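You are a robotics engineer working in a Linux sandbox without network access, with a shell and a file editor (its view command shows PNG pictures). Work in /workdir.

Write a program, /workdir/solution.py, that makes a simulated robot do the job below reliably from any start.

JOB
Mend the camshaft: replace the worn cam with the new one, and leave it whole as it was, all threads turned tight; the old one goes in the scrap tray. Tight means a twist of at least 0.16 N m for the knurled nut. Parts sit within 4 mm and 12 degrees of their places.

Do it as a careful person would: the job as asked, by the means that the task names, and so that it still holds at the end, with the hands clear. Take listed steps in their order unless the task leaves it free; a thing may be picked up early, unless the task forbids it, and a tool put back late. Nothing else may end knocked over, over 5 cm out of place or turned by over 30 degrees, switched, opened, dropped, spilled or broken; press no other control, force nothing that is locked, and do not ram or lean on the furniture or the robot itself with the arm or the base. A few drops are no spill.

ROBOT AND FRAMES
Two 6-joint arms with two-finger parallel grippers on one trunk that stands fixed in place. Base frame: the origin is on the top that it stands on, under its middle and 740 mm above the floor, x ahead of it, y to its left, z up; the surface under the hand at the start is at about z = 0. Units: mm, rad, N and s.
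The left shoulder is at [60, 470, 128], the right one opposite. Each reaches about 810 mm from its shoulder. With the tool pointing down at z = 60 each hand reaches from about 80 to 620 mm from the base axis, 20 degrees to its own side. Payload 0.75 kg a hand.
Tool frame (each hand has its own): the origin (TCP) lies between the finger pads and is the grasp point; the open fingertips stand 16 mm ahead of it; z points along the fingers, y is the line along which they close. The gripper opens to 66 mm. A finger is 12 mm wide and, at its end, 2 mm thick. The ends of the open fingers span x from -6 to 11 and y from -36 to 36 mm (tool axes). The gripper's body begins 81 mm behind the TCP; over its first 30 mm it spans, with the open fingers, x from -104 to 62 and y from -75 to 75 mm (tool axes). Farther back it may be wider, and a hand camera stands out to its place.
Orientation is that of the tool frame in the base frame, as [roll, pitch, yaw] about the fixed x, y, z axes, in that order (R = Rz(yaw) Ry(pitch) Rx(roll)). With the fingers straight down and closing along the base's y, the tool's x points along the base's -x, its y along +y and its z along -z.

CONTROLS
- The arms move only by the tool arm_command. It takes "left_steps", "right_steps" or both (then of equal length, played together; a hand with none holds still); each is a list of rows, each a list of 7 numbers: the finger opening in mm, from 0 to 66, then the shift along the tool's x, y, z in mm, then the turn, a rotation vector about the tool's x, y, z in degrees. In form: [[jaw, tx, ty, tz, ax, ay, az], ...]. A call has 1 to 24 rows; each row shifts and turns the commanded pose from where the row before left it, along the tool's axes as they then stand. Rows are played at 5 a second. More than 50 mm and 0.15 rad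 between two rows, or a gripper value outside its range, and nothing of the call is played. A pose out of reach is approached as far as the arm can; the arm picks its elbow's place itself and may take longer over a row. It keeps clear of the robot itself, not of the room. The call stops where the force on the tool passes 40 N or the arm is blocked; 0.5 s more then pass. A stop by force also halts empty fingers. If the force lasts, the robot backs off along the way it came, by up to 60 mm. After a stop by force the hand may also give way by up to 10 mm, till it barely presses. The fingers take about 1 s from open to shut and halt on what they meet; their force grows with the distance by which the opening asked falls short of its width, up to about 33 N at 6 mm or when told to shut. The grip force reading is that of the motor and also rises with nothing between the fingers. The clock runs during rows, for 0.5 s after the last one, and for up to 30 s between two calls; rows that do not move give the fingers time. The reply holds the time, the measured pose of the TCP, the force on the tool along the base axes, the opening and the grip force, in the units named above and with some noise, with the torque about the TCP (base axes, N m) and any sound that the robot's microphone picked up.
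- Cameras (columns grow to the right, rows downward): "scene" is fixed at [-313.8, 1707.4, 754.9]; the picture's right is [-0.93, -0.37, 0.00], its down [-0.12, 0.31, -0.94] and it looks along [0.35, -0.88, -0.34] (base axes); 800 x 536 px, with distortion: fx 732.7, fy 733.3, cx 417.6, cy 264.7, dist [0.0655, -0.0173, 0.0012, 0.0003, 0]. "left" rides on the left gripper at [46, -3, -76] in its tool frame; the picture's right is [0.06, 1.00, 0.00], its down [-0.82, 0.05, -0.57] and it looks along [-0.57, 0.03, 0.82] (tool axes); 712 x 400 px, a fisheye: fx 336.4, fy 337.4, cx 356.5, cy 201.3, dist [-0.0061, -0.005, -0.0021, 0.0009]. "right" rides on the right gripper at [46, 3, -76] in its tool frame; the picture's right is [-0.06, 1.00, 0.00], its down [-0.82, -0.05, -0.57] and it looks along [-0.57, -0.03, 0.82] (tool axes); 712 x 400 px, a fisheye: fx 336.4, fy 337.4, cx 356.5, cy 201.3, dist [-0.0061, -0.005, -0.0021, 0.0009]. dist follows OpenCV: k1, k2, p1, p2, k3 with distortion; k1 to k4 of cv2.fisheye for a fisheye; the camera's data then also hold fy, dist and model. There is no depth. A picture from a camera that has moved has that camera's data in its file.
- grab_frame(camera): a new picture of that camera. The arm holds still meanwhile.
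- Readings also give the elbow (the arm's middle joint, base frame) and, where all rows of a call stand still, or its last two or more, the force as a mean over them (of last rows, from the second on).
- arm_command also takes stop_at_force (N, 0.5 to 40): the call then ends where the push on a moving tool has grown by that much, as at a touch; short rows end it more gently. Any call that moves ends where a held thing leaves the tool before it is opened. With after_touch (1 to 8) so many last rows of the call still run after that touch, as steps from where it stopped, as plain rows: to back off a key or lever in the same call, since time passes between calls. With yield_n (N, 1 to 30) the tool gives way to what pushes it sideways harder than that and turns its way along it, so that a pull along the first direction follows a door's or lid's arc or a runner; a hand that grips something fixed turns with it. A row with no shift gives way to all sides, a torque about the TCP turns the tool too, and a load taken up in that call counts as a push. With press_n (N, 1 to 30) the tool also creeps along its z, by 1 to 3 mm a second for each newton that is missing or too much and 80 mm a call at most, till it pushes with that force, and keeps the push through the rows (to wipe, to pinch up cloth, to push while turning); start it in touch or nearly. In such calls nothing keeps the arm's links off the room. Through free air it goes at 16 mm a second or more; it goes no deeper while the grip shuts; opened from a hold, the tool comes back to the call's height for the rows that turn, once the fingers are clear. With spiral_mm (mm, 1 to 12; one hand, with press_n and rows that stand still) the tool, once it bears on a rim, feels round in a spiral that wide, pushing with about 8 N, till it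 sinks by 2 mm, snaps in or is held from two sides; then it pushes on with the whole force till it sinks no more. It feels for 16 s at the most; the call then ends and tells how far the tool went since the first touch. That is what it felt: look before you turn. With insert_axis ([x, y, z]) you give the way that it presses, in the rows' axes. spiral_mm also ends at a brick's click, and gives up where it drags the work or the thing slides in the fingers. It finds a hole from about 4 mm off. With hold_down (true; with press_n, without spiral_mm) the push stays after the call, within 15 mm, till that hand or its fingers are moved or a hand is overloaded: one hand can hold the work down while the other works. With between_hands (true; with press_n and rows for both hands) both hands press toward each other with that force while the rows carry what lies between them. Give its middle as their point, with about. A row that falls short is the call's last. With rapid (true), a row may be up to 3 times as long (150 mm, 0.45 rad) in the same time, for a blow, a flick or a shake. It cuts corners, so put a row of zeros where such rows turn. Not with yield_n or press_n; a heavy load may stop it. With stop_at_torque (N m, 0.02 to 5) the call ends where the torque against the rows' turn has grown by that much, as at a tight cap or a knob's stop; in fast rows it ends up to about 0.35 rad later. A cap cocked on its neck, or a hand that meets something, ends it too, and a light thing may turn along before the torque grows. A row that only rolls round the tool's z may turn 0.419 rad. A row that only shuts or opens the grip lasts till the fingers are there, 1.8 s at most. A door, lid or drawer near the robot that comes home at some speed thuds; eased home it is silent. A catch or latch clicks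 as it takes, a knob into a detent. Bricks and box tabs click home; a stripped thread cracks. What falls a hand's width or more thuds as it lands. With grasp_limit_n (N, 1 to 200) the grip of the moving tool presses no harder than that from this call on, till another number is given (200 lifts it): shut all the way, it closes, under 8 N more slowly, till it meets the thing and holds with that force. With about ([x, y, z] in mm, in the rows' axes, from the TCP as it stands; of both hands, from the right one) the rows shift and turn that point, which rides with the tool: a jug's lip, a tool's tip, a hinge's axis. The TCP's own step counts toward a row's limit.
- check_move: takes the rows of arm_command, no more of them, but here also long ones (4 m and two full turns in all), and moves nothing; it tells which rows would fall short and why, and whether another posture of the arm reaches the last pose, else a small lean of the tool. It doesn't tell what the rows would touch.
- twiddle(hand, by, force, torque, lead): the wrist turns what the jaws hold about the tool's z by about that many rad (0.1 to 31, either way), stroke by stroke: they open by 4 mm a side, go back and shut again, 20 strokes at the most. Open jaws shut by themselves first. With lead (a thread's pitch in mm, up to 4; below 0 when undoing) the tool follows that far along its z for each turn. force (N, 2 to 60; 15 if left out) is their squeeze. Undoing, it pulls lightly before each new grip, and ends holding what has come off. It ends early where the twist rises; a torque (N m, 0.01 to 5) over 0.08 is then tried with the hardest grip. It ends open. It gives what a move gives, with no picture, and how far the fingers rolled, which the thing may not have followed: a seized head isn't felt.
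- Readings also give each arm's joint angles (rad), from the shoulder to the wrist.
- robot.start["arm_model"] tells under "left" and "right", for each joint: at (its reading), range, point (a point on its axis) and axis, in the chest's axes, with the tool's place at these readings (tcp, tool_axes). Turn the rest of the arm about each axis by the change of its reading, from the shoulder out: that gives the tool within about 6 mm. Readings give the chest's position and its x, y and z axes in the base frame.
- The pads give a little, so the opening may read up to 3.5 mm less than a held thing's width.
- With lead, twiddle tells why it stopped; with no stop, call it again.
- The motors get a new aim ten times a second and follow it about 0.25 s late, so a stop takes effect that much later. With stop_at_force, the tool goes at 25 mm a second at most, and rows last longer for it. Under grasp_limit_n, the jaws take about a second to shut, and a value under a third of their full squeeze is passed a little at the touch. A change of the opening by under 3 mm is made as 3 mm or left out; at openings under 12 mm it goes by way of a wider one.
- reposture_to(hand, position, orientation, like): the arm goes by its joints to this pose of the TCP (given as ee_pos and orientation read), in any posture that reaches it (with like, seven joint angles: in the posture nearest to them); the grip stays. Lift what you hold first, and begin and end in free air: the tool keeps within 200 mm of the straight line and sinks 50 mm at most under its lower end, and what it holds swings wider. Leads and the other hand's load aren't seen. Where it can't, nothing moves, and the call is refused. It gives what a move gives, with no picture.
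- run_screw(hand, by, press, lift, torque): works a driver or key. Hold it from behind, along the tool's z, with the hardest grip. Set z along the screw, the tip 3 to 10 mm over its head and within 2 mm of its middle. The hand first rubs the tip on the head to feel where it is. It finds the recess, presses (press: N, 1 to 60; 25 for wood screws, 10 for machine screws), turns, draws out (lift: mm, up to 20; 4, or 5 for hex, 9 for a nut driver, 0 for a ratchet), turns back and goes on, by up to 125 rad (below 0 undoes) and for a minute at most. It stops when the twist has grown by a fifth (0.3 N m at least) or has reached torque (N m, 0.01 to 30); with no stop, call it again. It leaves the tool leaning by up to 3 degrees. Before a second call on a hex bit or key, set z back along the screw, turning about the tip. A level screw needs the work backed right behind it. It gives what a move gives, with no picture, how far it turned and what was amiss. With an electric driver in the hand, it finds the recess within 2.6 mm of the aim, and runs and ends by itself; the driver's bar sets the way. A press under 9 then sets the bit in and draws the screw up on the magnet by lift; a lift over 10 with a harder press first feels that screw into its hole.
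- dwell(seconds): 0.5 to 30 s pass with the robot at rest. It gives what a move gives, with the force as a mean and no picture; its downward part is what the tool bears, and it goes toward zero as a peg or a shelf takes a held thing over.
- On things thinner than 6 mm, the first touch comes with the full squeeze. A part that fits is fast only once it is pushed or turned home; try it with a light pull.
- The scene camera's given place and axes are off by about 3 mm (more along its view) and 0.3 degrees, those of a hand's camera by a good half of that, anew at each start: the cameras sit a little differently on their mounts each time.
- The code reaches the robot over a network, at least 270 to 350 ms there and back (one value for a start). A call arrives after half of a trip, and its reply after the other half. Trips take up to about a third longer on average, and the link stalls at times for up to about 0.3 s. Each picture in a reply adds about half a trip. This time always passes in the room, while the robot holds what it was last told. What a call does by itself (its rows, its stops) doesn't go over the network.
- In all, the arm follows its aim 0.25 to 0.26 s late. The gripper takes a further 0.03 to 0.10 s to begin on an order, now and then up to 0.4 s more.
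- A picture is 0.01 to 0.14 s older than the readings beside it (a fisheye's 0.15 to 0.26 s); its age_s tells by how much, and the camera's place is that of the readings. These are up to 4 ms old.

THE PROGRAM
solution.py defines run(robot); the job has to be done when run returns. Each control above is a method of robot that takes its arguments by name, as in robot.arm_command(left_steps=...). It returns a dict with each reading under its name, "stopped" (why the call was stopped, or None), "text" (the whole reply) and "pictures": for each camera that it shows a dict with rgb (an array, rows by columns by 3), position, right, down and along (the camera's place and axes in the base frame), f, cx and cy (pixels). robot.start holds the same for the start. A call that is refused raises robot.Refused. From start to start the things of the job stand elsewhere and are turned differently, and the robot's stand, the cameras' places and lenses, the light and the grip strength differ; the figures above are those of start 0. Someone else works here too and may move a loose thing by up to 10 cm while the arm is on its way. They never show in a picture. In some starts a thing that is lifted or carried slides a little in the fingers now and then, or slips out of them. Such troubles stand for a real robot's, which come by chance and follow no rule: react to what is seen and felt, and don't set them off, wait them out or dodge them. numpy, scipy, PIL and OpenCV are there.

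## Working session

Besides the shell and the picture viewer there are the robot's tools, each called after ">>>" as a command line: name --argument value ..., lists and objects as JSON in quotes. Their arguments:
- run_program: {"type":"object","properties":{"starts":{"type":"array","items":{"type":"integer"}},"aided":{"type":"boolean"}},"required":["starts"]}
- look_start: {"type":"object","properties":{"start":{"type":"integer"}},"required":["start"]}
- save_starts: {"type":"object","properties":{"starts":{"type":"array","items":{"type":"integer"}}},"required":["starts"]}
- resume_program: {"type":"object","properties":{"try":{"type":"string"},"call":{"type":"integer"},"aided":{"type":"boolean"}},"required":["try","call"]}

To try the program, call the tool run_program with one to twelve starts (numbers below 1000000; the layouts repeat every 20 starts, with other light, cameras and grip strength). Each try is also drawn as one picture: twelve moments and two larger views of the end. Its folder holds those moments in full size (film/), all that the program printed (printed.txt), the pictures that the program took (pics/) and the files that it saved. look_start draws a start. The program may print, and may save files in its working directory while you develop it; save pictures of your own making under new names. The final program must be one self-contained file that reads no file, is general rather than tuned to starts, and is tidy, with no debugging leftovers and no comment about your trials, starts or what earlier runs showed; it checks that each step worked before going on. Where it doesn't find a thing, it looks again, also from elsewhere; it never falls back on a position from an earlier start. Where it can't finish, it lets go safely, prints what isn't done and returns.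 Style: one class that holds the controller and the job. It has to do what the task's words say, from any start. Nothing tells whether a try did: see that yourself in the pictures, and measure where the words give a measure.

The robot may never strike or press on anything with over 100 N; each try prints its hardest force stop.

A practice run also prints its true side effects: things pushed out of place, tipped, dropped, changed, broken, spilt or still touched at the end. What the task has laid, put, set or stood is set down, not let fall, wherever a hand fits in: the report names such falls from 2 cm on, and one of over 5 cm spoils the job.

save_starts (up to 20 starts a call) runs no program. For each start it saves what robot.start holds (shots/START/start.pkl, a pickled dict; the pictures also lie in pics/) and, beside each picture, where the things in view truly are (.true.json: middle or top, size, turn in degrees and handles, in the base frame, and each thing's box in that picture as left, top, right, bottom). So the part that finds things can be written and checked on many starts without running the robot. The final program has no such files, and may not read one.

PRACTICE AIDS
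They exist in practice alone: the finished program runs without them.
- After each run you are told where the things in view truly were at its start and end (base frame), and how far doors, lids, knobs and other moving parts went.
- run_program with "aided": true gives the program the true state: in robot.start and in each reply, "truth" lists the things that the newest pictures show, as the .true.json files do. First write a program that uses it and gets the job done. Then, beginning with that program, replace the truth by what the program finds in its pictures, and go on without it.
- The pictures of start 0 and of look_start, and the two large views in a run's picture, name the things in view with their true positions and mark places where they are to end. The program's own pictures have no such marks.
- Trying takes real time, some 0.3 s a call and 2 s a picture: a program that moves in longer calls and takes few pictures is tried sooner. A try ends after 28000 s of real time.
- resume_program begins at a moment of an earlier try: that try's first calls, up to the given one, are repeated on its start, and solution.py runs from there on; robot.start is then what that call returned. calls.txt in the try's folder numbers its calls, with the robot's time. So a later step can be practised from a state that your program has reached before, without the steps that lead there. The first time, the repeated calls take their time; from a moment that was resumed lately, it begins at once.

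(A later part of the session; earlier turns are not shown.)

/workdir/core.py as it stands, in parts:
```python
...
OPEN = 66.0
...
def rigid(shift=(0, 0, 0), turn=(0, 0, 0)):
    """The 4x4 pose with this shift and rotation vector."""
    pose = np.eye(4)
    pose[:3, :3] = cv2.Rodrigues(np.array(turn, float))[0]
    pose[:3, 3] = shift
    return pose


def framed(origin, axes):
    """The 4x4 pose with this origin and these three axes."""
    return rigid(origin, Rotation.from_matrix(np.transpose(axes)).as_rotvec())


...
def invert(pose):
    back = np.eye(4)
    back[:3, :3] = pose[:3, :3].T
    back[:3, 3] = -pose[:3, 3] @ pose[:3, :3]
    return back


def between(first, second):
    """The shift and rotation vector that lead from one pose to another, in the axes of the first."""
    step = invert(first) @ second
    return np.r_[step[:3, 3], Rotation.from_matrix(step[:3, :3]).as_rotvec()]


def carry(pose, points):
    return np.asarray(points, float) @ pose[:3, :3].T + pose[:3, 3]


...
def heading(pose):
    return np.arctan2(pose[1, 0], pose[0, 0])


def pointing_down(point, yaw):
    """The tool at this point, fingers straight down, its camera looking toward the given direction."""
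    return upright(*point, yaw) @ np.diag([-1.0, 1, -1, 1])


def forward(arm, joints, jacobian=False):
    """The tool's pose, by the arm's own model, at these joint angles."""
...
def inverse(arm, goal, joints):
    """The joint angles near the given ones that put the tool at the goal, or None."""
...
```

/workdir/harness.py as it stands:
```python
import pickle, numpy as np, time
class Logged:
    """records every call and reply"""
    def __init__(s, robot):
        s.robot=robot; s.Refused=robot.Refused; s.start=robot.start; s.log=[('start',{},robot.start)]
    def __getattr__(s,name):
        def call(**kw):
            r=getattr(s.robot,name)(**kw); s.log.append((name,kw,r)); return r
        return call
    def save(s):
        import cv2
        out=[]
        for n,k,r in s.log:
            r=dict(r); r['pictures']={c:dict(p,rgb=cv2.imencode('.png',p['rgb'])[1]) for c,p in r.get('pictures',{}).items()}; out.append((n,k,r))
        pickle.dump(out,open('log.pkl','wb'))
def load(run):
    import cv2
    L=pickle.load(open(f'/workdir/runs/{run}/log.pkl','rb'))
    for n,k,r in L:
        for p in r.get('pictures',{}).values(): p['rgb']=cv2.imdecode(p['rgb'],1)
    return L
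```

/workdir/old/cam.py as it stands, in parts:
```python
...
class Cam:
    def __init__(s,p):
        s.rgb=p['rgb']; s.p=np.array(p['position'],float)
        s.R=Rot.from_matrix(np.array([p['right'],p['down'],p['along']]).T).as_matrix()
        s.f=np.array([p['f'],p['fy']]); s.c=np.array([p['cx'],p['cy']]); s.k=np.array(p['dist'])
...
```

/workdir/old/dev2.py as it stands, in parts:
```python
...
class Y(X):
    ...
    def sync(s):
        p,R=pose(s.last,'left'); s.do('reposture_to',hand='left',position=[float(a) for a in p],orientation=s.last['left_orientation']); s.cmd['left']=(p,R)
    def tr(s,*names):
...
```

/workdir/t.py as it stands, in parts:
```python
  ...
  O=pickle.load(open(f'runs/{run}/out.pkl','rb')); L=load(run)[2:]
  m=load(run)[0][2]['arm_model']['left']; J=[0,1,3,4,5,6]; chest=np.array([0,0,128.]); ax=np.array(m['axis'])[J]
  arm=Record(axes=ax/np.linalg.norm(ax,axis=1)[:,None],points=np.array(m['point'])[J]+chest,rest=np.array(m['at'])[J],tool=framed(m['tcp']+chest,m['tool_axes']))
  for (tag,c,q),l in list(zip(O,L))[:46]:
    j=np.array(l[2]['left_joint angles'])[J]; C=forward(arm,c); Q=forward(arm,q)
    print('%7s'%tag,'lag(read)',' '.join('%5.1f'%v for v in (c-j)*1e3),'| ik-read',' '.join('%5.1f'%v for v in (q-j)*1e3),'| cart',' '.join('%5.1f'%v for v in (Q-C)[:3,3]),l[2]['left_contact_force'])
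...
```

```bash
cd /workdir; cat >> core.py <<'E'


# ---------------------------------------------------------------- the arms

FRICTION = np.array([2.0, 12.0, 4.0, 2.5, 3.0, 4.0]) * 1e-3
SAG = np.array([0.0, -12.0, -12.0, 0.0, 3.0, 0.0]) * 1e-3
REVERSAL = np.array([1.0, 2.5, 5.0, 3.0, 5.0, 4.0]) * 1e-3
# Unknown errors of an arm: joint zeros, camera mount (shift, turn), foot; then the housing's x, y and heading.
ZEROS, MOUNT, FOOT, HOUSING = slice(0, 6), slice(6, 12), slice(12, 15), slice(15, 18)
SPREAD = np.r_[[0.02, 0.015, 0.015, 0.04, 0.04, 0.04], [1.5] * 3, [0.004] * 3, [3.0] * 3, [300, 300, 1.0]]


def tool_pose(arm, joints, errors=None):
    """Where the tool truly is at these joint readings."""
    errors = arm.errors if errors is None else errors
    return rigid(errors[FOOT]) @ forward(arm, joints + errors[ZEROS])


def camera_pose(arm, joints, errors=None):
    errors = arm.errors if errors is None else errors
    return tool_pose(arm, joints, errors) @ arm.mount @ rigid(*errors[MOUNT].reshape(2, 3))


def joints_for(arm, goal, near=None):
    """The joint readings at which the tool truly is at the goal, or None if it is out of easy reach."""
    goal = rigid(-arm.errors[FOOT]) @ goal
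    if near is None:
        out = goal[:2, 3] - arm.shoulder[:2]
        bearing = np.arctan2(out[1], out[0])
        near = np.array([bearing * arm.axes[0, 2], 0.2, 1.4, 0, np.pi - 1.6, 0])
        near[5] = between(forward(arm, near), goal)[5]
    joints = inverse(arm, goal, near)
    if joints is None:
        return None
    joints -= arm.errors[ZEROS]
    return joints if ((joints > arm.limits[:, 0]) & (joints < arm.limits[:, 1])).all() else None


def reaching(arm, point, yaw, most_lean=0.6):
    """Joint readings for the tool at a point, upright or else leaning outward no more than it has to."""
    out = np.asarray(point[:2]) - arm.shoulder[:2]
    across = np.array([out[1], -out[0], 0]) / np.hypot(*out)
    for lean in np.arange(0, most_lean + 0.01, 0.05):
        joints = joints_for(arm, rigid(point, across * lean) @ pointing_down((0, 0, 0), yaw))
        if joints is not None:
            return joints
    return None


class Stuck(Exception):
    pass


class CamshaftRepair:
    def __init__(self, robot):
        self.robot = robot
        self.left, self.right = self.describe("left"), self.describe("right")
        self.take_in(robot.start)

    def describe(self, hand):
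        start = self.robot.start
        model = start["arm_model"][hand]
        chest = rigid(start["chest position"])
        limits = np.array(model["range"])
        real = limits[:, 1] > limits[:, 0]
        axes, points = np.array(model["axis"])[real], carry(chest, model["point"])[real]
        limits = limits[real] + [0.08, -0.08]
        limits[2, 0] = 0.48
        picture = start["pictures"][hand]
        camera = framed(picture["position"], [picture["right"], picture["down"], picture["along"]])
        return Record(
            hand=hand, real=real, limits=limits, rest=np.array(model["at"])[real], points=points, shoulder=points[1],
            axes=axes / np.linalg.norm(axes, axis=1)[:, None], tool=chest @ framed(model["tcp"], model["tool_axes"]),
            mount=invert(self.read_pose(start, hand)) @ camera, errors=np.zeros(len(SPREAD)), sag=SAG.copy(),
            slip=np.zeros(6), aim=None, jaw=OPEN, views=[])

    @staticmethod
    def read_pose(reply, hand):
        return rigid(reply[hand + "_ee_pos"], Rotation.from_euler("xyz", reply[hand + "_orientation"]).as_rotvec())

    def take_in(self, reply):
        self.reply = reply
        for arm in (self.left, self.right):
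            rough = np.array(reply[arm.hand + "_joint angles"])[arm.real]
            fine = inverse(arm, self.read_pose(reply, arm.hand), rough)
            arm.joints = rough if fine is None else fine
            arm.width = reply[arm.hand + "_width"]

    def where(self, arm):
        return tool_pose(arm, arm.joints)

    def anchor(self, arm):
        """Make the commanded pose, from which all rows count, a known one."""
        aim = forward(arm, arm.joints + arm.sag)
        like = np.zeros(len(arm.real))
        like[arm.real] = arm.joints
        self.take_in(self.robot.reposture_to(
            hand=arm.hand, position=aim[:3, 3].tolist(),
            orientation=Rotation.from_matrix(aim[:3, :3]).as_euler("xyz").tolist(), like=like.tolist()))
        arm.aim = aim

    def command(self, arm, steps, **options):
        """Play steps (shift and rotation vector in the tool's axes). Tells whether they ran to their end."""
        for first in range(0, len(steps), 24):
            batch = steps[first:first + 24]
            rows = [[float(arm.jaw), *map(float, step[:3]), *map(float, np.degrees(step[3:]))] for step in batch]
            self.take_in(self.robot.arm_command(**{arm.hand + "_steps": rows}, **options))
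            if self.reply["stopped"] or any("out of reach" in key for key in self.reply):
                arm.aim = forward(arm, arm.joints)
                return False
            for step in batch:
                arm.aim = arm.aim @ rigid(step[:3], step[3:])
        return True

    def follow(self, arm, path, learn):
        """Run through joint readings, aiming beyond each by the joints' sag and friction."""
        steps, joints, aim = [], arm.joints, arm.aim
        for after in path:
            arm.slip = np.clip(arm.slip + (after - joints) / REVERSAL, -1, 1)
            goal = forward(arm, after + arm.sag + FRICTION * arm.slip)
            for parts in range(int(max(np.linalg.norm(between(aim, goal).reshape(2, 3), axis=1) / [48, 0.145])) + 1, 0, -1):
                steps.append(between(aim, goal) / parts)
                aim = aim @ rigid(steps[-1][:3], steps[-1][3:])
            joints = after
        done = self.command(arm, steps)
        if done:
            arm.sag += learn * (path[-1] - arm.joints)
        return done

    def swing(self, arm, joints, learn=0.5):
        """Go by the joints to these readings."""
        trace = [forward(arm, q) for q in np.linspace(arm.joints, joints, 7)]
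        size = sum(np.linalg.norm(between(*pair).reshape(2, 3), axis=1) for pair in zip(trace, trace[1:]))
        return self.follow(arm, [arm.joints + part * (joints - arm.joints) for part in eased(max(size / [42, 0.135]))], learn)

    def slide(self, arm, goal, speed=60.0, learn=0.8):
        """Go along a straight line to a true pose nearby; the speed is in mm/s."""
        here = self.where(arm)
        way = between(here, goal)
        path = [arm.joints]
        for part in eased(max(np.linalg.norm(way.reshape(2, 3), axis=1) / [speed / 5, 0.1])):
            path.append(joints_for(arm, here @ rigid(way[:3] * part, way[3:] * part), path[-1] + arm.errors[ZEROS]))
            if path[-1] is None:
                raise Stuck("a place is out of the arm's reach")
        return self.follow(arm, path[1:], learn)


def eased(rows):
    """Shares of a way, one a row, that start and end gently and otherwise keep the pace that the count of rows gives."""
    weights = np.r_[0.5, np.ones(max(int(np.ceil(rows - 1.3)), 0)), 0.55, 0.25]
    return np.cumsum(weights) / weights.sum()
E
cat > solution.py <<'E'
exec(open('/workdir/core.py').read()); exec(open('/workdir/harness.py').read())
np.set_printoptions(precision=1,suppress=True,linewidth=200)
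def run(robot):
    r=Logged(robot); j=CamshaftRepair(r); L,R=j.left,j.right; d=np.radians
    T=pickle.load(open('/workdir/layouts.pkl','rb'))[int(__import__('os').getcwd().split('start')[-1])%20]
    S=np.array(T['cam switch housing']['centre'][:2])-[12,0]
    def look(a,p,yaw):
        q=reaching(a,p,d(yaw)); ok=j.swing(a,q); r.grab_frame(camera=a.hand)
        print(a.hand,p,yaw,ok,'err',j.where(a)[:3,3]-p,'sag',a.sag*1e3,j.reply['time'])
    j.anchor(R); j.anchor(L)
    look(L,(120,330,320),-90)
    look(R,(220,-150,310),90); look(R,(*(S+[0,-230]),250),60);  look(R,(*(S+[0,-230]),200),120); look(R,(220,-330,320),90); look(R,(300,-470,320),0)
    look(L,(200,130,310),-90); look(L,(*(S+[0,40]),280),-90)
    for y in (-170,-90,-30,30,80): look(L,(*S,225),y)
    look(L,(*(S+[-20,100]),300),60)
    for rep in range(2):
      for p,yaw,z0 in ((S,-30,205),((60,220),-90,40),((150,300),-20,40)):
        if p[0]==150 and T.get('timing chart',{'centre':[999]})['centre'][0]<400: continue
        j.swing(L,reaching(L,(*p,230),d(yaw))); o=[]
        for dz in ((25,12,6,0) if z0>100 else (60,20,8,0)):
            g=pointing_down((*p,z0+dz),d(yaw))
            if joints_for(L,g) is None: continue
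            j.slide(L,g,speed=150 if dz==60 else 40); e=between(g,j.where(L)); o.append('%s %s'%(e[:3],np.degrees(e[3:])))
            if dz==60 and rep==0: r.grab_frame(camera='left')
        print(p,' | '.join(o),'sag',L.sag*1e3)
        j.swing(L,reaching(L,(*p,230),d(yaw)))
    r.save()
E
```

```text
(no output)
```

>>> run_program --starts '[20,25,28,33]' --aided true

```text
start 20: the program crashed; ended at 28 s after 18 calls; force stops 0; side effects: none; picture: runs/009_start20/film.png
truly, at the start (base frame, mm): blue cam middle [241.0, 90.0, 65.0], turned -90.0 degrees; white cam middle [247.0, 94.0, 86.0], turned 150.0 degrees; new cam middle [215.0, -130.0, 6.0], turned 144.0 degrees; green cam middle [243.0, 94.0, 128.0], turned -150.0 degrees; yellow cam middle [243.0, 87.0, 149.0], turned -30.0 degrees; knurled nut middle [245.0, 90.0, 165.0], turned -90.0 degrees; worn cam middle [247.0, 87.0, 107.0], turned 30.0 degrees; scrap tray top [415.0, -130.0, 4.0], turned -110.0 degrees; cam switch housing middle [257.0, 90.0, 85.0], turned -90.0 degrees; scrap tray middle [415.0, -130.0, 18.0], turned -110.0 degrees; timing chart middle [409.0, 460.0, 133.0], turned -108.0 degrees
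truly, at the end (base frame, mm): blue cam middle [241.0, 90.0, 65.0], turned -90.0 degrees; white cam middle [247.0, 94.0, 86.0], turned 150.0 degrees; new cam middle [215.0, -130.0, 6.0], turned 144.0 degrees; green cam middle [243.0, 94.0, 128.0], turned -150.0 degrees; yellow cam middle [243.0, 87.0, 149.0], turned -30.0 degrees; knurled nut middle [245.0, 90.0, 165.0], turned -90.0 degrees; worn cam middle [247.0, 87.0, 107.0], turned 30.0 degrees; scrap tray top [415.0, -130.0, 4.0], turned -110.0 degrees; cam switch housing middle [257.0, 90.0, 85.0], turned -90.0 degrees; scrap tray middle [415.0, -130.0, 18.0], turned -110.0 degrees; timing chart middle [409.0, 460.0, 133.0], turned -108.0 degrees
left (120, 330, 320) -90 True err [-1.6  2.7  6.3] sag [-0.6 -4.6 -4.7 -0.6 -0.6 -2.5] 5.7
right (220, -150, 310) 90 True err [1.3 0.9 2.6] sag [  0.8 -13.7  -5.4   0.5   1.1  -0.7] 9.7
right (np.float64(245.0), np.float64(-140.0), 250) 60 True err [ 1.9 -0.3 -0.8] sag [  2.7 -14.1  -6.3   1.3   3.4   4. ] 12.2
right (np.float64(245.0), np.float64(-140.0), 200) 120 True err [-1.6 -0.  -2.9] sag [  1.7 -16.7  -7.8  -0.1   2.2   3.2] 15.5
right (220, -330, 320) 90 True err [-1.9 -1.9  7.2] sag [  1.3 -11.6   1.1   0.7  -4.1   4. ] 18.4
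right (300, -470, 320) 0 True err [-0.   1.4 -4.2] sag [ -2.2 -11.2  -6.6   1.5   0.7   0.4] 22.4
left (200, 130, 310) -90 True err [-0.  -2.2 -6.1] sag [ -1.3 -10.1  -8.2  -1.4   1.7  -2.5] 25.4
left (np.float64(245.0), np.float64(130.0), 280) -90 True err [ 1.6 -1.  -3.4] sag [ -0.2 -16.4  -5.7  -1.2  -0.7  -1.5] 27.4
Traceback (most recent call last):
  File "solution.py", line 14, in run
    for y in (-170,-90,-30,30,80): look(L,(*S,225),y)
                                   ~~~~^^^^^^^^^^^^^^
  File "solution.py", line 8, in look
    q=reaching(a,p,d(yaw)); ok=j.swing(a,q); r.grab_frame(camera=a.hand)
                               ~~~~~~~^^^^^
  File "<string>", line 219, in swing
TypeError: unsupported operand type(s) for -: 'NoneType' and 'float'

start 25: the program crashed; ended at 30 s after 18 calls; force stops 0; side effects: none; picture: runs/009_start25/film.png
truly, at the start (base frame, mm): blue cam middle [241.0, -10.0, 65.0], turned -90.0 degrees; cam spacer middle [245.0, -10.0, 76.0], turned -90.0 degrees; white cam middle [247.0, -6.0, 86.0], turned 150.0 degrees; cam spacer middle [245.0, -10.0, 97.0], turned -90.0 degrees; new cam middle [190.0, -198.0, 6.0], turned -7.0 degrees; cam spacer middle [245.0, -10.0, 117.0], turned -90.0 degrees; green cam middle [243.0, -6.0, 128.0], turned -150.0 degrees; cam spacer middle [245.0, -10.0, 138.0], turned -90.0 degrees; yellow cam middle [243.0, -13.0, 149.0], turned -30.0 degrees; knurled nut middle [245.0, -10.0, 165.0], turned -90.0 degrees; worn cam middle [247.0, -13.0, 107.0], turned 30.0 degrees; scrap tray top [366.0, -218.0, 4.0], turned -122.0 degrees; scrap tray middle [366.0, -218.0, 18.0], turned -122.0 degrees; timing chart middle [494.0, 265.0, 133.0], turned -93.0 degrees;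 cam switch housing middle [257.0, -10.0, 85.0], turned -90.0 degrees
truly, at the end (base frame, mm): blue cam middle [241.0, -10.0, 65.0], turned -90.0 degrees; cam spacer middle [245.0, -10.0, 76.0], turned -90.0 degrees; white cam middle [247.0, -6.0, 86.0], turned 150.0 degrees; cam spacer middle [245.0, -10.0, 97.0], turned -90.0 degrees; new cam middle [190.0, -198.0, 6.0], turned -7.0 degrees; cam spacer middle [245.0, -10.0, 117.0], turned -90.0 degrees; green cam middle [243.0, -6.0, 128.0], turned -150.0 degrees; cam spacer middle [245.0, -10.0, 138.0], turned -90.0 degrees; yellow cam middle [243.0, -13.0, 149.0], turned -30.0 degrees; knurled nut middle [245.0, -10.0, 165.0], turned -90.0 degrees; worn cam middle [247.0, -13.0, 107.0], turned 30.0 degrees; scrap tray top [366.0, -218.0, 4.0], turned -122.0 degrees; cam switch housing middle [257.0, -10.0, 85.0], turned -90.0 degrees; scrap tray middle [366.0, -218.0, 18.0], turned -122.0 degrees; timing chart middle [494.0, 265.0, 133.0], turned -93.0 degrees
left (120, 330, 320) -90 True err [-1.3  3.1  4.9] sag [ 1.7 -4.1 -7.5 -1.3  0.4  1.1] 5.8
right (220, -150, 310) 90 True err [-0.2  0.5  0.7] sag [ -1.5 -12.4 -10.2   1.7   2.5  -2.1] 10.2
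right (np.float64(245.0), np.float64(-240.0), 250) 60 True err [-0.3  0.7  2.8] sag [ -2.3 -10.4  -7.6   1.3   2.3  -1.3] 12.9
right (np.float64(245.0), np.float64(-240.0), 200) 120 True err [ 0.  -0.6 -1.4] sag [  0.3 -11.1  -9.2  -1.6   2.7  -0.3] 16.3
right (220, -330, 320) 90 True err [-1.3 -2.7  1.2] sag [  2.2  -4.4 -12.1  -0.6   3.8   1.9] 19.0
right (300, -470, 320) 0 True err [ 1.2 -0.5 -2.1] sag [  3.4  -8.8 -12.1  -0.9   2.7   3.2] 23.3
left (200, 130, 310) -90 True err [ 0.3 -2.3 -5.8] sag [  0.3  -8.7 -11.6  -0.1   4.2  -1.6] 26.6
left (np.float64(245.0), np.float64(30.0), 280) -90 True err [-0.7 -0.9 -3.1] sag [ -1.4 -14.3  -7.6   1.6  -0.1  -0.7] 29.0
Traceback (most recent call last):
  File "solution.py", line 14, in run
    for y in (-170,-90,-30,30,80): look(L,(*S,225),y)
                                   ~~~~^^^^^^^^^^^^^^
  File "solution.py", line 8, in look
    q=reaching(a,p,d(yaw)); ok=j.swing(a,q); r.grab_frame(camera=a.hand)
                               ~~~~~~~^^^^^
  File "<string>", line 219, in swing
TypeError: unsupported operand type(s) for -: 'NoneType' and 'float'

start 28: the program crashed; ended at 39 s after 24 calls; force stops 0; side effects: none; picture: runs/009_start28/film.png
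truly, at the start (base frame, mm): blue cam middle [141.0, 40.0, 65.0], turned -90.0 degrees; white cam middle [147.0, 44.0, 86.0], turned 150.0 degrees; new cam middle [142.0, -124.0, 6.0], turned 80.0 degrees; green cam middle [143.0, 44.0, 128.0], turned -150.0 degrees; cam spacer middle [145.0, 40.0, 138.0], turned -90.0 degrees; yellow cam middle [143.0, 37.0, 149.0], turned -30.0 degrees; knurled nut middle [145.0, 40.0, 165.0], turned -90.0 degrees; worn cam middle [147.0, 37.0, 107.0], turned 30.0 degrees; scrap tray top [312.0, -246.0, 4.0], turned -88.0 degrees; timing chart middle [293.0, 411.0, 133.0], turned -93.0 degrees; scrap tray middle [312.0, -246.0, 18.0], turned -88.0 degrees; cam switch housing middle [157.0, 40.0, 85.0], turned -90.0 degrees
truly, at the end (base frame, mm): blue cam middle [141.0, 40.0, 65.0], turned -90.0 degrees; white cam middle [147.0, 44.0, 86.0], turned 150.0 degrees; new cam middle [142.0, -124.0, 6.0], turned 80.0 degrees; green cam middle [143.0, 44.0, 128.0], turned -150.0 degrees; yellow cam middle [143.0, 37.0, 149.0], turned -30.0 degrees; knurled nut middle [145.0, 40.0, 165.0], turned -90.0 degrees; worn cam middle [147.0, 37.0, 107.0], turned 30.0 degrees; scrap tray top [312.0, -246.0, 4.0], turned -88.0 degrees; cam switch housing middle [157.0, 40.0, 85.0], turned -90.0 degrees; scrap tray middle [312.0, -246.0, 18.0], turned -88.0 degrees; timing chart middle [293.0, 411.0, 133.0], turned -93.0 degrees
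left (120, 330, 320) -90 True err [-0.9  3.4  4.9] sag [ 2.4 -4.1 -7.5 -0.6  0.1  1.1] 5.7
right (220, -150, 310) 90 True err [ 1.3 -0.3  2.8] sag [  2.6 -12.6  -6.4  -1.4   0.1   1.1] 9.8
right (np.float64(145.0), np.float64(-190.0), 250) 60 True err [-0.3 -0.1  2.4] sag [  1.1 -10.4  -4.6   0.1  -0.7   0.3] 12.3
right (np.float64(145.0), np.float64(-190.0), 200) 120 True err [ 0.7  0.1 -1.8] sag [  1.3 -13.6  -4.4   1.4  -1.4  -1.5] 15.6
right (220, -330, 320) 90 True err [-2.6 -0.8  0.9] sag [-0.1 -8.9 -6.4  0.  -1.9 -0.4] 18.5
right (300, -470, 320) 0 True err [ 1.6 -0.4 -2.1] sag [  1.4 -11.   -8.2  -0.8   1.1   0. ] 22.7
left (200, 130, 310) -90 True err [-0.2 -2.  -4.2] sag [ 1.  -9.3 -8.1 -0.2  0.2 -2.4] 25.6
left (np.float64(145.0), np.float64(80.0), 280) -90 True err [ 0.7  0.1 -3.3] sag [  1.5 -11.4 -10.8   0.5   0.6  -1.8] 27.7
left (np.float64(145.0), np.float64(40.0), 225) -170 True err [-0.3 -0.6  1.4] sag [  0.3 -11.6  -8.6   2.5  -0.6  -0.8] 31.6
left (np.float64(145.0), np.float64(40.0), 225) -90 True err [-0.7 -0.4 -2.9] sag [  0.6 -12.8 -11.6  -0.    2.1   2.2] 35.6
left (np.float64(145.0), np.float64(40.0), 225) -30 True err [-0.3 -1.  -1.2] sag [  1.3 -16.1  -8.9  -2.8   0.5   2.7] 38.9
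Traceback (most recent call last):
  File "solution.py", line 14, in run
    for y in (-170,-90,-30,30,80): look(L,(*S,225),y)
                                   ~~~~^^^^^^^^^^^^^^
  File "solution.py", line 8, in look
    q=reaching(a,p,d(yaw)); ok=j.swing(a,q); r.grab_frame(camera=a.hand)
                               ~~~~~~~^^^^^
  File "<string>", line 219, in swing
TypeError: unsupported operand type(s) for -: 'NoneType' and 'float'

start 33: the program crashed; ended at 29 s after 18 calls; force stops 0; side effects: none; picture: runs/009_start33/film.png
truly, at the start (base frame, mm): blue cam middle [341.0, 40.0, 65.0], turned -90.0 degrees; cam spacer middle [345.0, 40.0, 76.0], turned -90.0 degrees; white cam middle [347.0, 43.0, 86.0], turned 150.0 degrees; cam spacer middle [345.0, 40.0, 97.0], turned -90.0 degrees; new cam middle [369.0, -116.0, 6.0], turned 146.0 degrees; cam spacer middle [345.0, 40.0, 117.0], turned -90.0 degrees; green cam middle [343.0, 43.0, 128.0], turned -150.0 degrees; cam spacer middle [345.0, 40.0, 138.0], turned -90.0 degrees; yellow cam middle [343.0, 37.0, 149.0], turned -30.0 degrees; knurled nut middle [345.0, 40.0, 165.0], turned -90.0 degrees; worn cam middle [347.0, 37.0, 107.0], turned 30.0 degrees; scrap tray top [174.0, -131.0, 4.0], turned -126.0 degrees; cam switch housing middle [357.0, 40.0, 85.0], turned -90.0 degrees; scrap tray middle [174.0, -131.0, 18.0], turned -126.0 degrees
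truly, at the end (base frame, mm): blue cam middle [341.0, 40.0, 65.0], turned -90.0 degrees; cam spacer middle [345.0, 40.0, 76.0], turned -90.0 degrees; white cam middle [347.0, 43.0, 86.0], turned 150.0 degrees; cam spacer middle [345.0, 40.0, 97.0], turned -90.0 degrees; new cam middle [369.0, -116.0, 6.0], turned 146.0 degrees; cam spacer middle [345.0, 40.0, 117.0], turned -90.0 degrees; green cam middle [343.0, 43.0, 128.0], turned -150.0 degrees; cam spacer middle [345.0, 40.0, 138.0], turned -90.0 degrees; yellow cam middle [343.0, 37.0, 149.0], turned -30.0 degrees; knurled nut middle [345.0, 40.0, 165.0], turned -90.0 degrees; worn cam middle [347.0, 37.0, 107.0], turned 30.0 degrees; scrap tray top [174.0, -131.0, 4.0], turned -126.0 degrees; cam switch housing middle [357.0, 40.0, 85.0], turned -90.0 degrees; scrap tray middle [174.0, -131.0, 18.0], turned -126.0 degrees; timing chart middle [610.0, 294.0, 133.0], turned -96.0 degrees
left (120, 330, 320) -90 True err [-1.7  2.2  4.7] sag [-3.4 -3.8 -8.   0.9  2.6 -3.2] 5.7
right (220, -150, 310) 90 True err [-0.3  0.1  2.1] sag [ -0.6 -12.1  -8.2   0.3   0.6  -1.6] 9.8
right (np.float64(345.0), np.float64(-190.0), 250) 60 True err [-0.2 -0.   0.3] sag [ -0.5 -12.8  -6.8  -0.2  -1.3  -0.9] 12.4
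right (np.float64(345.0), np.float64(-190.0), 200) 120 True err [1.4 0.3 0.5] sag [  0.6 -12.8  -6.   -0.5   0.8   1.8] 15.8
right (220, -330, 320) 90 True err [-1.8 -1.1  2.9] sag [-1.8 -7.6 -4.7  1.2 -0.  -1.2] 18.8
right (300, -470, 320) 0 True err [ 0.4 -0.1 -3.5] sag [-1.  -9.4 -9.4  0.4  1.9 -0.2] 23.1
left (200, 130, 310) -90 True err [ 2.2 -0.5 -5.6] sag [ -0.3  -7.5 -13.   -0.3   5.4  -1.6] 26.1
left (np.float64(345.0), np.float64(80.0), 280) -90 True err [ 0.1 -1.1 -4. ] sag [ -1.  -13.7  -9.4   0.1   1.9  -0.2] 28.7
Traceback (most recent call last):
  File "solution.py", line 14, in run
    for y in (-170,-90,-30,30,80): look(L,(*S,225),y)
                                   ~~~~^^^^^^^^^^^^^^
  File "solution.py", line 8, in look
    q=reaching(a,p,d(yaw)); ok=j.swing(a,q); r.grab_frame(camera=a.hand)
                               ~~~~~~~^^^^^
  File "<string>", line 219, in swing
TypeError: unsupported operand type(s) for -: 'NoneType' and 'float'
```

```bash
cd /workdir; python3 - <<'E'
s=open('core.py').read()
s=s.replace("near[5] = between(forward(arm, near), goal)[5]","near[5] = between(forward(arm, near), goal)[5] * arm.axes[5] @ arm.tool[:3, 2]")
open('core.py','w').write(s)
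E
cat > t.py <<'E'
from core import *
import pickle,time
class R: start=pickle.load(open('shots/0/start.pkl','rb'))
j=CamshaftRepair(R); t=time.time(); n=0
for a in (j.left,j.right):
  sg=1 if a is j.left else -1
  for p in ((245,90,225),(245,-10,225),(345,40,205),(60,290,20),(0,250,320),(290,-80,20),(290,-80,215)):
    p=(p[0],p[1]*sg,p[2]); o=[]
    for y in range(-180,180,30):
        q=reaching(a,p,np.radians(y)); n+=1
        o.append('  -- ' if q is None else '%4.0f%s'%(np.degrees(q[5]),'/' if forward(a,q)[2,2]>-0.9999 else ' '))
    print(a.hand,p,''.join(o))
print((time.time()-t)/n)
a=j.left
for p0,p1 in (((245,-10,205),(60,290,205)),((345,40,205),(0,200,205)),((145,40,205),(290,-40,205))):
    q0,q1=reaching(a,p0,0),reaching(a,p1,-1); print([round(forward(a,q)[2,3]) for q in np.linspace(q0,q1,9)])
E
python3 t.py
python3 - <<'E'
s=open('/workdir/harness.py').read()
s+='''
def main(robot,body):
    """runs body(logged robot); prints go to out.txt, only the last lines are shown"""
    import contextlib,traceback
    r=Logged(robot)
    with open('out.txt','w') as f, contextlib.redirect_stdout(f):
        try: body(r)
        except Exception: print(traceback.format_exc()[-900:])
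    r.save(); print(''.join(open('out.txt').readlines()[-TAIL:])[-700:])
TAIL=3
'''
open('/workdir/harness.py','w').write(s)
s=open('/workdir/solution.py').read()
s=s.replace("def run(robot):\n    r=Logged(robot); j","def run(robot): main(robot,body)\ndef body(r):\n    j").replace("    r.save()\n","").replace("print(a.hand,p,","print(a.hand,np.array(p),")
open('/workdir/solution.py','w').write(s)
E
```

```text
left (245, 90, 225) -116  -86  -56  -26    4   34   64   94  124  154   -- -146 
left (245, -10, 225) -111  -81  -51  -21    9   39   69   99  129  159   -- -141 
left (345, 40, 205) -124  -94  -64  -34   -4   26   56   86  116  146   -- -154 
left (60, 290, 20)  -90  -60  -30   -0   30   60   90  120  150   -- -150 -120 
left (0, 250, 320)  -75  -45  -15   15   45   75  105  135  165 -165 -135 -105 
left (290, -80, 20) -113/ -83/ -53/ -23/   7/  37/  67/  97/ 127/ 157/  -- -143/
left (290, -80, 215) -113/ -83/ -53/ -23/   7/  37/  67/  97/ 127/ 157/  -- -143/
right (245, -90, 225) -116 -146   --  154  124   94   64   34    4  -26  -56  -86 
right (245, 10, 225) -111 -141   --  159  129   99   69   39    9  -21  -51  -81 
right (345, -40, 205) -124 -154   --  146  116   86   56   26   -4  -34  -64  -94 
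right (60, -290, 20)  -90 -120 -150   --  150  120   90   60   30   -0  -30  -60 
right (0, -250, 320)  -75 -105 -135 -165  165  135  105   75   45   15  -15  -45 
right (290, 80, 20) -113/-143/  --  157/ 127/  97/  67/  37/   7/ -23/ -53/ -83/
right (290, 80, 215) -113/-143/  --  157/ 127/  97/  67/  37/   7/ -23/ -53/ -83/
0.009288819063277472
[205, 227, 244, 255, 259, 256, 246, 229, 205]
[205, 217, 226, 231, 233, 232, 227, 218, 205]
[205, 208, 209, 211, 211, 210, 209, 207, 205]
```

>>> run_program --starts '[20,25,28,33]' --aided true

```text
start 20: the program ran to its end; ended at 120 s after 68 calls; force stops 0; side effects: none; picture: runs/010_start20/film.png
truly, at the start (base frame, mm): blue cam middle [241.0, 90.0, 65.0], turned -90.0 degrees; white cam middle [247.0, 94.0, 86.0], turned 150.0 degrees; new cam middle [215.0, -130.0, 6.0], turned 144.0 degrees; green cam middle [243.0, 94.0, 128.0], turned -150.0 degrees; yellow cam middle [243.0, 87.0, 149.0], turned -30.0 degrees; knurled nut middle [245.0, 90.0, 165.0], turned -90.0 degrees; worn cam middle [247.0, 87.0, 107.0], turned 30.0 degrees; scrap tray top [415.0, -130.0, 4.0], turned -110.0 degrees; cam switch housing middle [257.0, 90.0, 85.0], turned -90.0 degrees; scrap tray middle [415.0, -130.0, 18.0], turned -110.0 degrees; timing chart middle [409.0, 460.0, 133.0], turned -108.0 degrees
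truly, at the end (base frame, mm): blue cam middle [241.0, 90.0, 65.0], turned -90.0 degrees; white cam middle [247.0, 94.0, 86.0], turned 150.0 degrees; new cam middle [215.0, -130.0, 6.0], turned 144.0 degrees; green cam middle [243.0, 94.0, 128.0], turned -150.0 degrees; yellow cam middle [243.0, 87.0, 149.0], turned -30.0 degrees; knurled nut middle [245.0, 90.0, 165.0], turned -90.0 degrees; worn cam middle [247.0, 87.0, 107.0], turned 30.0 degrees; scrap tray top [415.0, -130.0, 4.0], turned -110.0 degrees; cam switch housing middle [257.0, 90.0, 85.0], turned -90.0 degrees; timing chart middle [409.0, 460.0, 133.0], turned -108.0 degrees
[245.  90.] [-0.2 -0.4  2.4] [-0.3 -0.   0.2] | [-1.9 -1.2 -0.6] [ 0.3 -0.2 -0.1] | [-0.2  0.3 -0.5] [ 0.1  0.1 -0.1] | [-0.4  0.6 -1.5] [-0.1 -0.3 -0.1] sag [  0.5 -15.   -4.2  -2.2   1.2  -2. ]
(60, 220) [-0.2 -0.7  1.1] [-0.  -0.1  0.3] | [-0.3  0.7 -0.9] [ 0.   0.4 -0.5] | [-1.1 -0.1 -0.9] [-0.2  0.1  0.2] | [0.4 0.4 0.9] [-0.1 -0.3  0.2] sag [ -1.  -14.3  -1.6   2.1   1.1  -1.9]
(150, 300) [ 1.  -1.1  0.7] [-0.2  0.3 -0.1] | [-2.5 -0.4  0.4] [-0.2  0.3 -0.1] | [0.6 1.3 0.2] [0.  0.1 0.5] | [ 0.2 -0.2  0.8] [ 0.2 -0.2 -0. ] sag [  0.9 -11.5  -5.7  -2.5   3.8   6.3]

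start 25: the program ran to its end; ended at 128 s after 68 calls; force stops 0; side effects: none; picture: runs/010_start25/film.png
truly, at the start (base frame, mm): blue cam middle [241.0, -10.0, 65.0], turned -90.0 degrees; cam spacer middle [245.0, -10.0, 76.0], turned -90.0 degrees; white cam middle [247.0, -6.0, 86.0], turned 150.0 degrees; cam spacer middle [245.0, -10.0, 97.0], turned -90.0 degrees; new cam middle [190.0, -198.0, 6.0], turned -7.0 degrees; cam spacer middle [245.0, -10.0, 117.0], turned -90.0 degrees; green cam middle [243.0, -6.0, 128.0], turned -150.0 degrees; cam spacer middle [245.0, -10.0, 138.0], turned -90.0 degrees; yellow cam middle [243.0, -13.0, 149.0], turned -30.0 degrees; knurled nut middle [245.0, -10.0, 165.0], turned -90.0 degrees; worn cam middle [247.0, -13.0, 107.0], turned 30.0 degrees; scrap tray top [366.0, -218.0, 4.0], turned -122.0 degrees; scrap tray middle [366.0, -218.0, 18.0], turned -122.0 degrees; timing chart middle [494.0, 265.0, 133.0], turned -93.0 degrees; cam switch housing middle [257.0, -10.0, 85.0], turned -90.0 degrees
truly, at the end (base frame, mm): blue cam middle [241.0, -10.0, 65.0], turned -90.0 degrees; cam spacer middle [245.0, -10.0, 76.0], turned -90.0 degrees; white cam middle [247.0, -6.0, 86.0], turned 150.0 degrees; cam spacer middle [245.0, -10.0, 97.0], turned -90.0 degrees; new cam middle [190.0, -198.0, 6.0], turned -7.0 degrees; cam spacer middle [245.0, -10.0, 117.0], turned -90.0 degrees; green cam middle [243.0, -6.0, 128.0], turned -150.0 degrees; cam spacer middle [245.0, -10.0, 138.0], turned -90.0 degrees; yellow cam middle [243.0, -13.0, 149.0], turned -30.0 degrees; knurled nut middle [245.0, -10.0, 165.0], turned -90.0 degrees; worn cam middle [247.0, -13.0, 107.0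], turned 30.0 degrees; scrap tray top [366.0, -218.0, 4.0], turned -122.0 degrees; timing chart middle [494.0, 265.0, 133.0], turned -93.0 degrees; cam switch housing middle [257.0, -10.0, 85.0], turned -90.0 degrees; scrap tray middle [366.0, -218.0, 18.0], turned -122.0 degrees
[245. -10.] [ 0.  -0.6  0.7] [-0.4  0.1  0.3] | [-0.7 -0.2  5.1] [-0.1  0.6  0. ] | [-1.3 -0.3  1.7] [-0.2  0.1 -0. ] | [ 0.5 -0.1 -0.2] [-0.  -0.1 -0. ] sag [  3.5 -27.2  -0.4   0.1  -4.8   2.8]
(60, 220) [-0.  -0.1 -0.5] [-0.  -0.2  0.1] | [-1.7 -0.1  0.9] [ 0.   0.1 -0. ] | [-0.1  0.  -0.1] [ 0.   0.1 -0. ] | [-0.5 -0.1 -0.7] [ 0.   0.1 -0. ] sag [  3.9 -17.2   0.2  -0.9  -4.7   5.2]
(150, 300) [-0.6  1.   0.5] [-0.2  0.  -0.4] | [-0.2 -1.  -0.1] [0.1 0.1 0.2] | [0.3 0.1 0.1] [0.1 0.  0.2] | [ 0.2 -0.4  0.4] [-0.1  0.2 -0.3] sag [  2.4 -14.   -3.2  -2.8   1.3   1.9]

start 28: the program ran to its end; ended at 95 s after 55 calls; force stops 0; side effects: none; picture: runs/010_start28/film.png
truly, at the start (base frame, mm): blue cam middle [141.0, 40.0, 65.0], turned -90.0 degrees; white cam middle [147.0, 44.0, 86.0], turned 150.0 degrees; new cam middle [142.0, -124.0, 6.0], turned 80.0 degrees; green cam middle [143.0, 44.0, 128.0], turned -150.0 degrees; cam spacer middle [145.0, 40.0, 138.0], turned -90.0 degrees; yellow cam middle [143.0, 37.0, 149.0], turned -30.0 degrees; knurled nut middle [145.0, 40.0, 165.0], turned -90.0 degrees; worn cam middle [147.0, 37.0, 107.0], turned 30.0 degrees; scrap tray top [312.0, -246.0, 4.0], turned -88.0 degrees; timing chart middle [293.0, 411.0, 133.0], turned -93.0 degrees; scrap tray middle [312.0, -246.0, 18.0], turned -88.0 degrees; cam switch housing middle [157.0, 40.0, 85.0], turned -90.0 degrees
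truly, at the end (base frame, mm): blue cam middle [141.0, 40.0, 65.0], turned -90.0 degrees; cam spacer middle [145.0, 40.0, 76.0], turned -90.0 degrees; white cam middle [147.0, 44.0, 86.0], turned 150.0 degrees; cam spacer middle [145.0, 40.0, 97.0], turned -90.0 degrees; new cam middle [142.0, -124.0, 6.0], turned 80.0 degrees; cam spacer middle [145.0, 40.0, 117.0], turned -90.0 degrees; green cam middle [143.0, 44.0, 128.0], turned -150.0 degrees; cam spacer middle [145.0, 40.0, 138.0], turned -90.0 degrees; yellow cam middle [143.0, 37.0, 149.0], turned -30.0 degrees; knurled nut middle [145.0, 40.0, 165.0], turned -90.0 degrees; worn cam middle [147.0, 37.0, 107.0], turned 30.0 degrees; scrap tray top [312.0, -246.0, 4.0], turned -88.0 degrees; cam switch housing middle [157.0, 40.0, 85.0], turned -90.0 degrees; timing chart middle [293.0, 411.0, 133.0], turned -93.0 degrees; scrap tray middle [312.0, -246.0, 18.0], turned -88.0 degrees
(60, 220) [-0.7 -0.1 -1.2] [0.  0.1 0.1] | [-1.  -0.7 -0. ] [ 0.   0.1 -0. ] | [1.  0.5 1. ] [0.  0.1 0.1] | [-0.2 -0.5 -0.2] [-0.1 -0.1 -0. ] sag [ -0.7 -14.   -3.3  -0.9  -2.6   2.7]
[145.  40.] [-0.9 -0.8  2. ] [-0.4  0.2 -0.4] | [-0.3 -0.7  0.1] [0.  0.  0.1] | [-0.2 -0.3  0.2] [0.  0.1 0.2] | [-0.   0.4 -0. ] [ 0.   0.1 -0.3] sag [  2.1 -23.6   2.5  -2.5  -8.4   0.5]
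(60, 220) [ 0.3 -0.7  0.9] [-0.1 -0.   0.3] | [ 0.1  0.3 -0.2] [-0.1  0.2 -0.1] | [ 0.   0.1 -0.3] [-0.  -0.2 -0. ] | [-0.4 -0.1 -0.2] [-0.  -0.2 -0. ] sag [ -1.7 -13.1  -3.    2.2  -0.8  -1.8]

start 33: the program ran to its end; ended at 125 s after 68 calls; force stops 0; side effects: none; picture: runs/010_start33/film.png
truly, at the start (base frame, mm): blue cam middle [341.0, 40.0, 65.0], turned -90.0 degrees; cam spacer middle [345.0, 40.0, 76.0], turned -90.0 degrees; white cam middle [347.0, 43.0, 86.0], turned 150.0 degrees; cam spacer middle [345.0, 40.0, 97.0], turned -90.0 degrees; new cam middle [369.0, -116.0, 6.0], turned 146.0 degrees; cam spacer middle [345.0, 40.0, 117.0], turned -90.0 degrees; green cam middle [343.0, 43.0, 128.0], turned -150.0 degrees; cam spacer middle [345.0, 40.0, 138.0], turned -90.0 degrees; yellow cam middle [343.0, 37.0, 149.0], turned -30.0 degrees; knurled nut middle [345.0, 40.0, 165.0], turned -90.0 degrees; worn cam middle [347.0, 37.0, 107.0], turned 30.0 degrees; scrap tray top [174.0, -131.0, 4.0], turned -126.0 degrees; cam switch housing middle [357.0, 40.0, 85.0], turned -90.0 degrees; scrap tray middle [174.0, -131.0, 18.0], turned -126.0 degrees
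truly, at the end (base frame, mm): blue cam middle [341.0, 40.0, 65.0], turned -90.0 degrees; cam spacer middle [345.0, 40.0, 76.0], turned -90.0 degrees; white cam middle [347.0, 43.0, 86.0], turned 150.0 degrees; cam spacer middle [345.0, 40.0, 97.0], turned -90.0 degrees; new cam middle [369.0, -116.0, 6.0], turned 146.0 degrees; cam spacer middle [345.0, 40.0, 117.0], turned -90.0 degrees; green cam middle [343.0, 43.0, 128.0], turned -150.0 degrees; cam spacer middle [345.0, 40.0, 138.0], turned -90.0 degrees; yellow cam middle [343.0, 37.0, 149.0], turned -30.0 degrees; knurled nut middle [345.0, 40.0, 165.0], turned -90.0 degrees; worn cam middle [347.0, 37.0, 107.0], turned 30.0 degrees; scrap tray top [174.0, -131.0, 4.0], turned -126.0 degrees; cam switch housing middle [357.0, 40.0, 85.0], turned -90.0 degrees
[345.  40.] [-0.  -0.2  5.5] [-0.4  0.6  0.2] | [-1.6 -0.6 -0.3] [ 0.2 -0.2 -0.1] | [-0.7 -0.   0.6] [ 0.1  0.1 -0.1] | [-0.2  0.1  0.3] [ 0.1 -0.1  0.1] sag [  1.2 -17.5 -18.   -2.3   9.1   4.7]
(60, 220) [-3.2 -0.5 -0.8] [ 0.3 -0.  -0.3] | [-0.1  0.4 -0.7] [-0.1 -0.2  0.2] | [-0.7  0.1  0.2] [-0.2  0.2  0.2] | [ 0.  -0.2 -1. ] [ 0.1 -0.  -0.2] sag [ -0.6 -13.2  -5.2   0.7  -1.3   3.7]
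(150, 300) [-1.6  0.5  0.4] [-0.4  0.2  0.2] | [0.4 0.5 0.4] [-0.   0.2 -0.2] | [ 0.3 -0.5  0.3] [ 0.2 -0.1 -0.3] | [-0.8  0.3 -0. ] [0.1 0.  0.2] sag [ 3.4 -9.9 -6.2  0.1  1.6  6.2]
```

```bash
cd /workdir; for f in runs/010_*/out.txt; do echo $f; tail -n +15 $f | sed 's/  */ /g'; done
```

```text
runs/010_start20/out.txt
[245. 90.] [-0.4 -1.3 1.7] [-0.4 0.1 0. ] | [-0.4 -0.8 -2.6] [ 0.3 -0.2 0. ] | [-0.7 0.8 1.7] [ 0.2 -0.1 -0. ] | [ 0.5 0.9 -1.7] [-0.2 -0.1 0.3] sag [ -2.1 -13.5 -6. 1.2 0.7 1.6]
(60, 220) [-0.3 -1.5 -1.3] [-0. -0. 0.2] | [-0.4 0.8 0.3] [-0. -0. 0.1] | [ 0.4 -0.4 0.6] [ 0.3 0.1 -0.2] | [-0.4 0.3 0.1] [ 0.2 -0.1 -0.2] sag [ 0.2 -12.2 -2.9 -7.5 -0.4 5.5]
(150, 300) [ 0.6 -1.4 0.1] [-0.3 0.4 -0.4] | [-0.4 1.2 0.6] [-0.1 0.1 0.1] | [1.3 0.1 0.8] [-0.1 0.1 0.1] | [-1.8 -1.2 0.1] [ 0.2 -0.2 -0. ] sag [ 1.4 -15.1 -2.1 -3.7 3. 0.6]
[245. 90.] [-0.2 -0.4 2.4] [-0.3 -0. 0.2] | [-1.9 -1.2 -0.6] [ 0.3 -0.2 -0.1] | [-0.2 0.3 -0.5] [ 0.1 0.1 -0.1] | [-0.4 0.6 -1.5] [-0.1 -0.3 -0.1] sag [ 0.5 -15. -4.2 -2.2 1.2 -2. ]
(60, 220) [-0.2 -0.7 1.1] [-0. -0.1 0.3] | [-0.3 0.7 -0.9] [ 0. 0.4 -0.5] | [-1.1 -0.1 -0.9] [-0.2 0.1 0.2] | [0.4 0.4 0.9] [-0.1 -0.3 0.2] sag [ -1. -14.3 -1.6 2.1 1.1 -1.9]
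(150, 300) [ 1. -1.1 0.7] [-0.2 0.3 -0.1] | [-2.5 -0.4 0.4] [-0.2 0.3 -0.1] | [0.6 1.3 0.2] [0. 0.1 0.5] | [ 0.2 -0.2 0.8] [ 0.2 -0.2 -0. ] sag [ 0.9 -11.5 -5.7 -2.5 3.8 6.3]
runs/010_start25/out.txt
[245. -10.] [ 0.1 -0.6 1.4] [-0.1 0.1 -0. ] | [-1.2 -0.7 1.7] [-0.1 0.1 -0. ] | [-0. 0.7 0.6] [-0.1 0. -0. ] | [-1. 0.2 -1.5] [-0. -0.1 -0. ] sag [ 1.6 -28.6 3. 2.2 -5.1 3.6]
(60, 220) [-1.2 1. 0.4] [ 0.1 -0.2 -0.1] | [1.4 0.9 0.2] [ 0.1 -0.2 -0.1] | [-0.8 -0.5 0.1] [-0. 0.2 -0.1] | [ 0.8 0.4 -0.1] [-0. 0.2 -0.1] sag [ 5.2 -13.3 -6.7 -0.4 -0.1 0.4]
(150, 300) [ 0.2 -0.1 1.3] [-0.1 0.4 0. ] | [ 0.3 -1.1 0.3] [ 0. 0.2 -0.1] | [-0.3 -0.5 -0.4] [ 0. 0.2 -0.1] | [-0.4 -0.1 -0.8] [-0.2 -0.4 -0.2] sag [ 2.8 -13. -1.8 1.2 -1.1 -3.9]
[245. -10.] [ 0. -0.6 0.7] [-0.4 0.1 0.3] | [-0.7 -0.2 5.1] [-0.1 0.6 0. ] | [-1.3 -0.3 1.7] [-0.2 0.1 -0. ] | [ 0.5 -0.1 -0.2] [-0. -0.1 -0. ] sag [ 3.5 -27.2 -0.4 0.1 -4.8 2.8]
(60, 220) [-0. -0.1 -0.5] [-0. -0.2 0.1] | [-1.7 -0.1 0.9] [ 0. 0.1 -0. ] | [-0.1 0. -0.1] [ 0. 0.1 -0. ] | [-0.5 -0.1 -0.7] [ 0. 0.1 -0. ] sag [ 3.9 -17.2 0.2 -0.9 -4.7 5.2]
(150, 300) [-0.6 1. 0.5] [-0.2 0. -0.4] | [-0.2 -1. -0.1] [0.1 0.1 0.2] | [0.3 0.1 0.1] [0.1 0. 0.2] | [ 0.2 -0.4 0.4] [-0.1 0.2 -0.3] sag [ 2.4 -14. -3.2 -2.8 1.3 1.9]
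runs/010_start28/out.txt
[145. 40.] [-0.2 0.5 1.7] [-0.1 0.3 -0. ] | [-0.2 -0.6 -1. ] [-0.2 0.2 0.1] | [-0.5 0.6 -0.1] [ 0.1 -0.3 0.1] | [ 0.5 -0.4 -1.4] [ 0.2 -0.2 0.1] sag [ 0.3 -13.4 -7.5 -1. 1.7 5.8]
(60, 220) [-0.7 -0.1 -1.2] [0. 0.1 0.1] | [-1. -0.7 -0. ] [ 0. 0.1 -0. ] | [1. 0.5 1. ] [0. 0.1 0.1] | [-0.2 -0.5 -0.2] [-0.1 -0.1 -0. ] sag [ -0.7 -14. -3.3 -0.9 -2.6 2.7]
[145. 40.] [-0.9 -0.8 2. ] [-0.4 0.2 -0.4] | [-0.3 -0.7 0.1] [0. 0. 0.1] | [-0.2 -0.3 0.2] [0. 0.1 0.2] | [-0. 0.4 -0. ] [ 0. 0.1 -0.3] sag [ 2.1 -23.6 2.5 -2.5 -8.4 0.5]
(60, 220) [ 0.3 -0.7 0.9] [-0.1 -0. 0.3] | [ 0.1 0.3 -0.2] [-0.1 0.2 -0.1] | [ 0. 0.1 -0.3] [-0. -0.2 -0. ] | [-0.4 -0.1 -0.2] [-0. -0.2 -0. ] sag [ -1.7 -13.1 -3. 2.2 -0.8 -1.8]
runs/010_start33/out.txt
[345. 40.] [-0.6 -0.1 0.5] [0. 0.2 0.3] | [-0.8 0.8 1.5] [-0. -0.1 -0.2] | [ 0.1 -0.2 -0.2] [-0. -0.1 -0.2] | [ 1. -0.6 -1.2] [ 0.1 -0.1 0.3] sag [ -0.8 -18.5 -10.9 -0. 3.6 1.8]
(60, 220) [-0.3 -0.4 -0.1] [-0. -0.2 -0. ] | [-0.6 0.1 0.5] [-0.1 -0. 0.1] | [0.5 0.2 1. ] [ 0.2 0.3 -0.3] | [-0.5 -0.3 -0.7] [0. 0.2 0.1] sag [ -1.3 -16.9 -2.3 0.1 -2.1 3.2]
(150, 300) [-1.4 0.7 0.8] [-0.2 0.2 -0.1] | [-0.4 -0.1 0.8] [-0.3 0.2 -0.1] | [ 0.8 -0.3 0.1] [0.1 0.2 0. ] | [-0.5 -0.7 -0.1] [ 0.3 -0.1 0. ] sag [ 2.8 -14.8 -3.2 -2.5 2. 7. ]
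[345. 40.] [-0. -0.2 5.5] [-0.4 0.6 0.2] | [-1.6 -0.6 -0.3] [ 0.2 -0.2 -0.1] | [-0.7 -0. 0.6] [ 0.1 0.1 -0.1] | [-0.2 0.1 0.3] [ 0.1 -0.1 0.1] sag [ 1.2 -17.5 -18. -2.3 9.1 4.7]
(60, 220) [-3.2 -0.5 -0.8] [ 0.3 -0. -0.3] | [-0.1 0.4 -0.7] [-0.1 -0.2 0.2] | [-0.7 0.1 0.2] [-0.2 0.2 0.2] | [ 0. -0.2 -1. ] [ 0.1 -0. -0.2] sag [ -0.6 -13.2 -5.2 0.7 -1.3 3.7]
(150, 300) [-1.6 0.5 0.4] [-0.4 0.2 0.2] | [0.4 0.5 0.4] [-0. 0.2 -0.2] | [ 0.3 -0.5 0.3] [ 0.2 -0.1 -0.3] | [-0.8 0.3 -0. ] [0.1 0. 0.2] sag [ 3.4 -9.9 -6.2 0.1 1.6 6.2]
```

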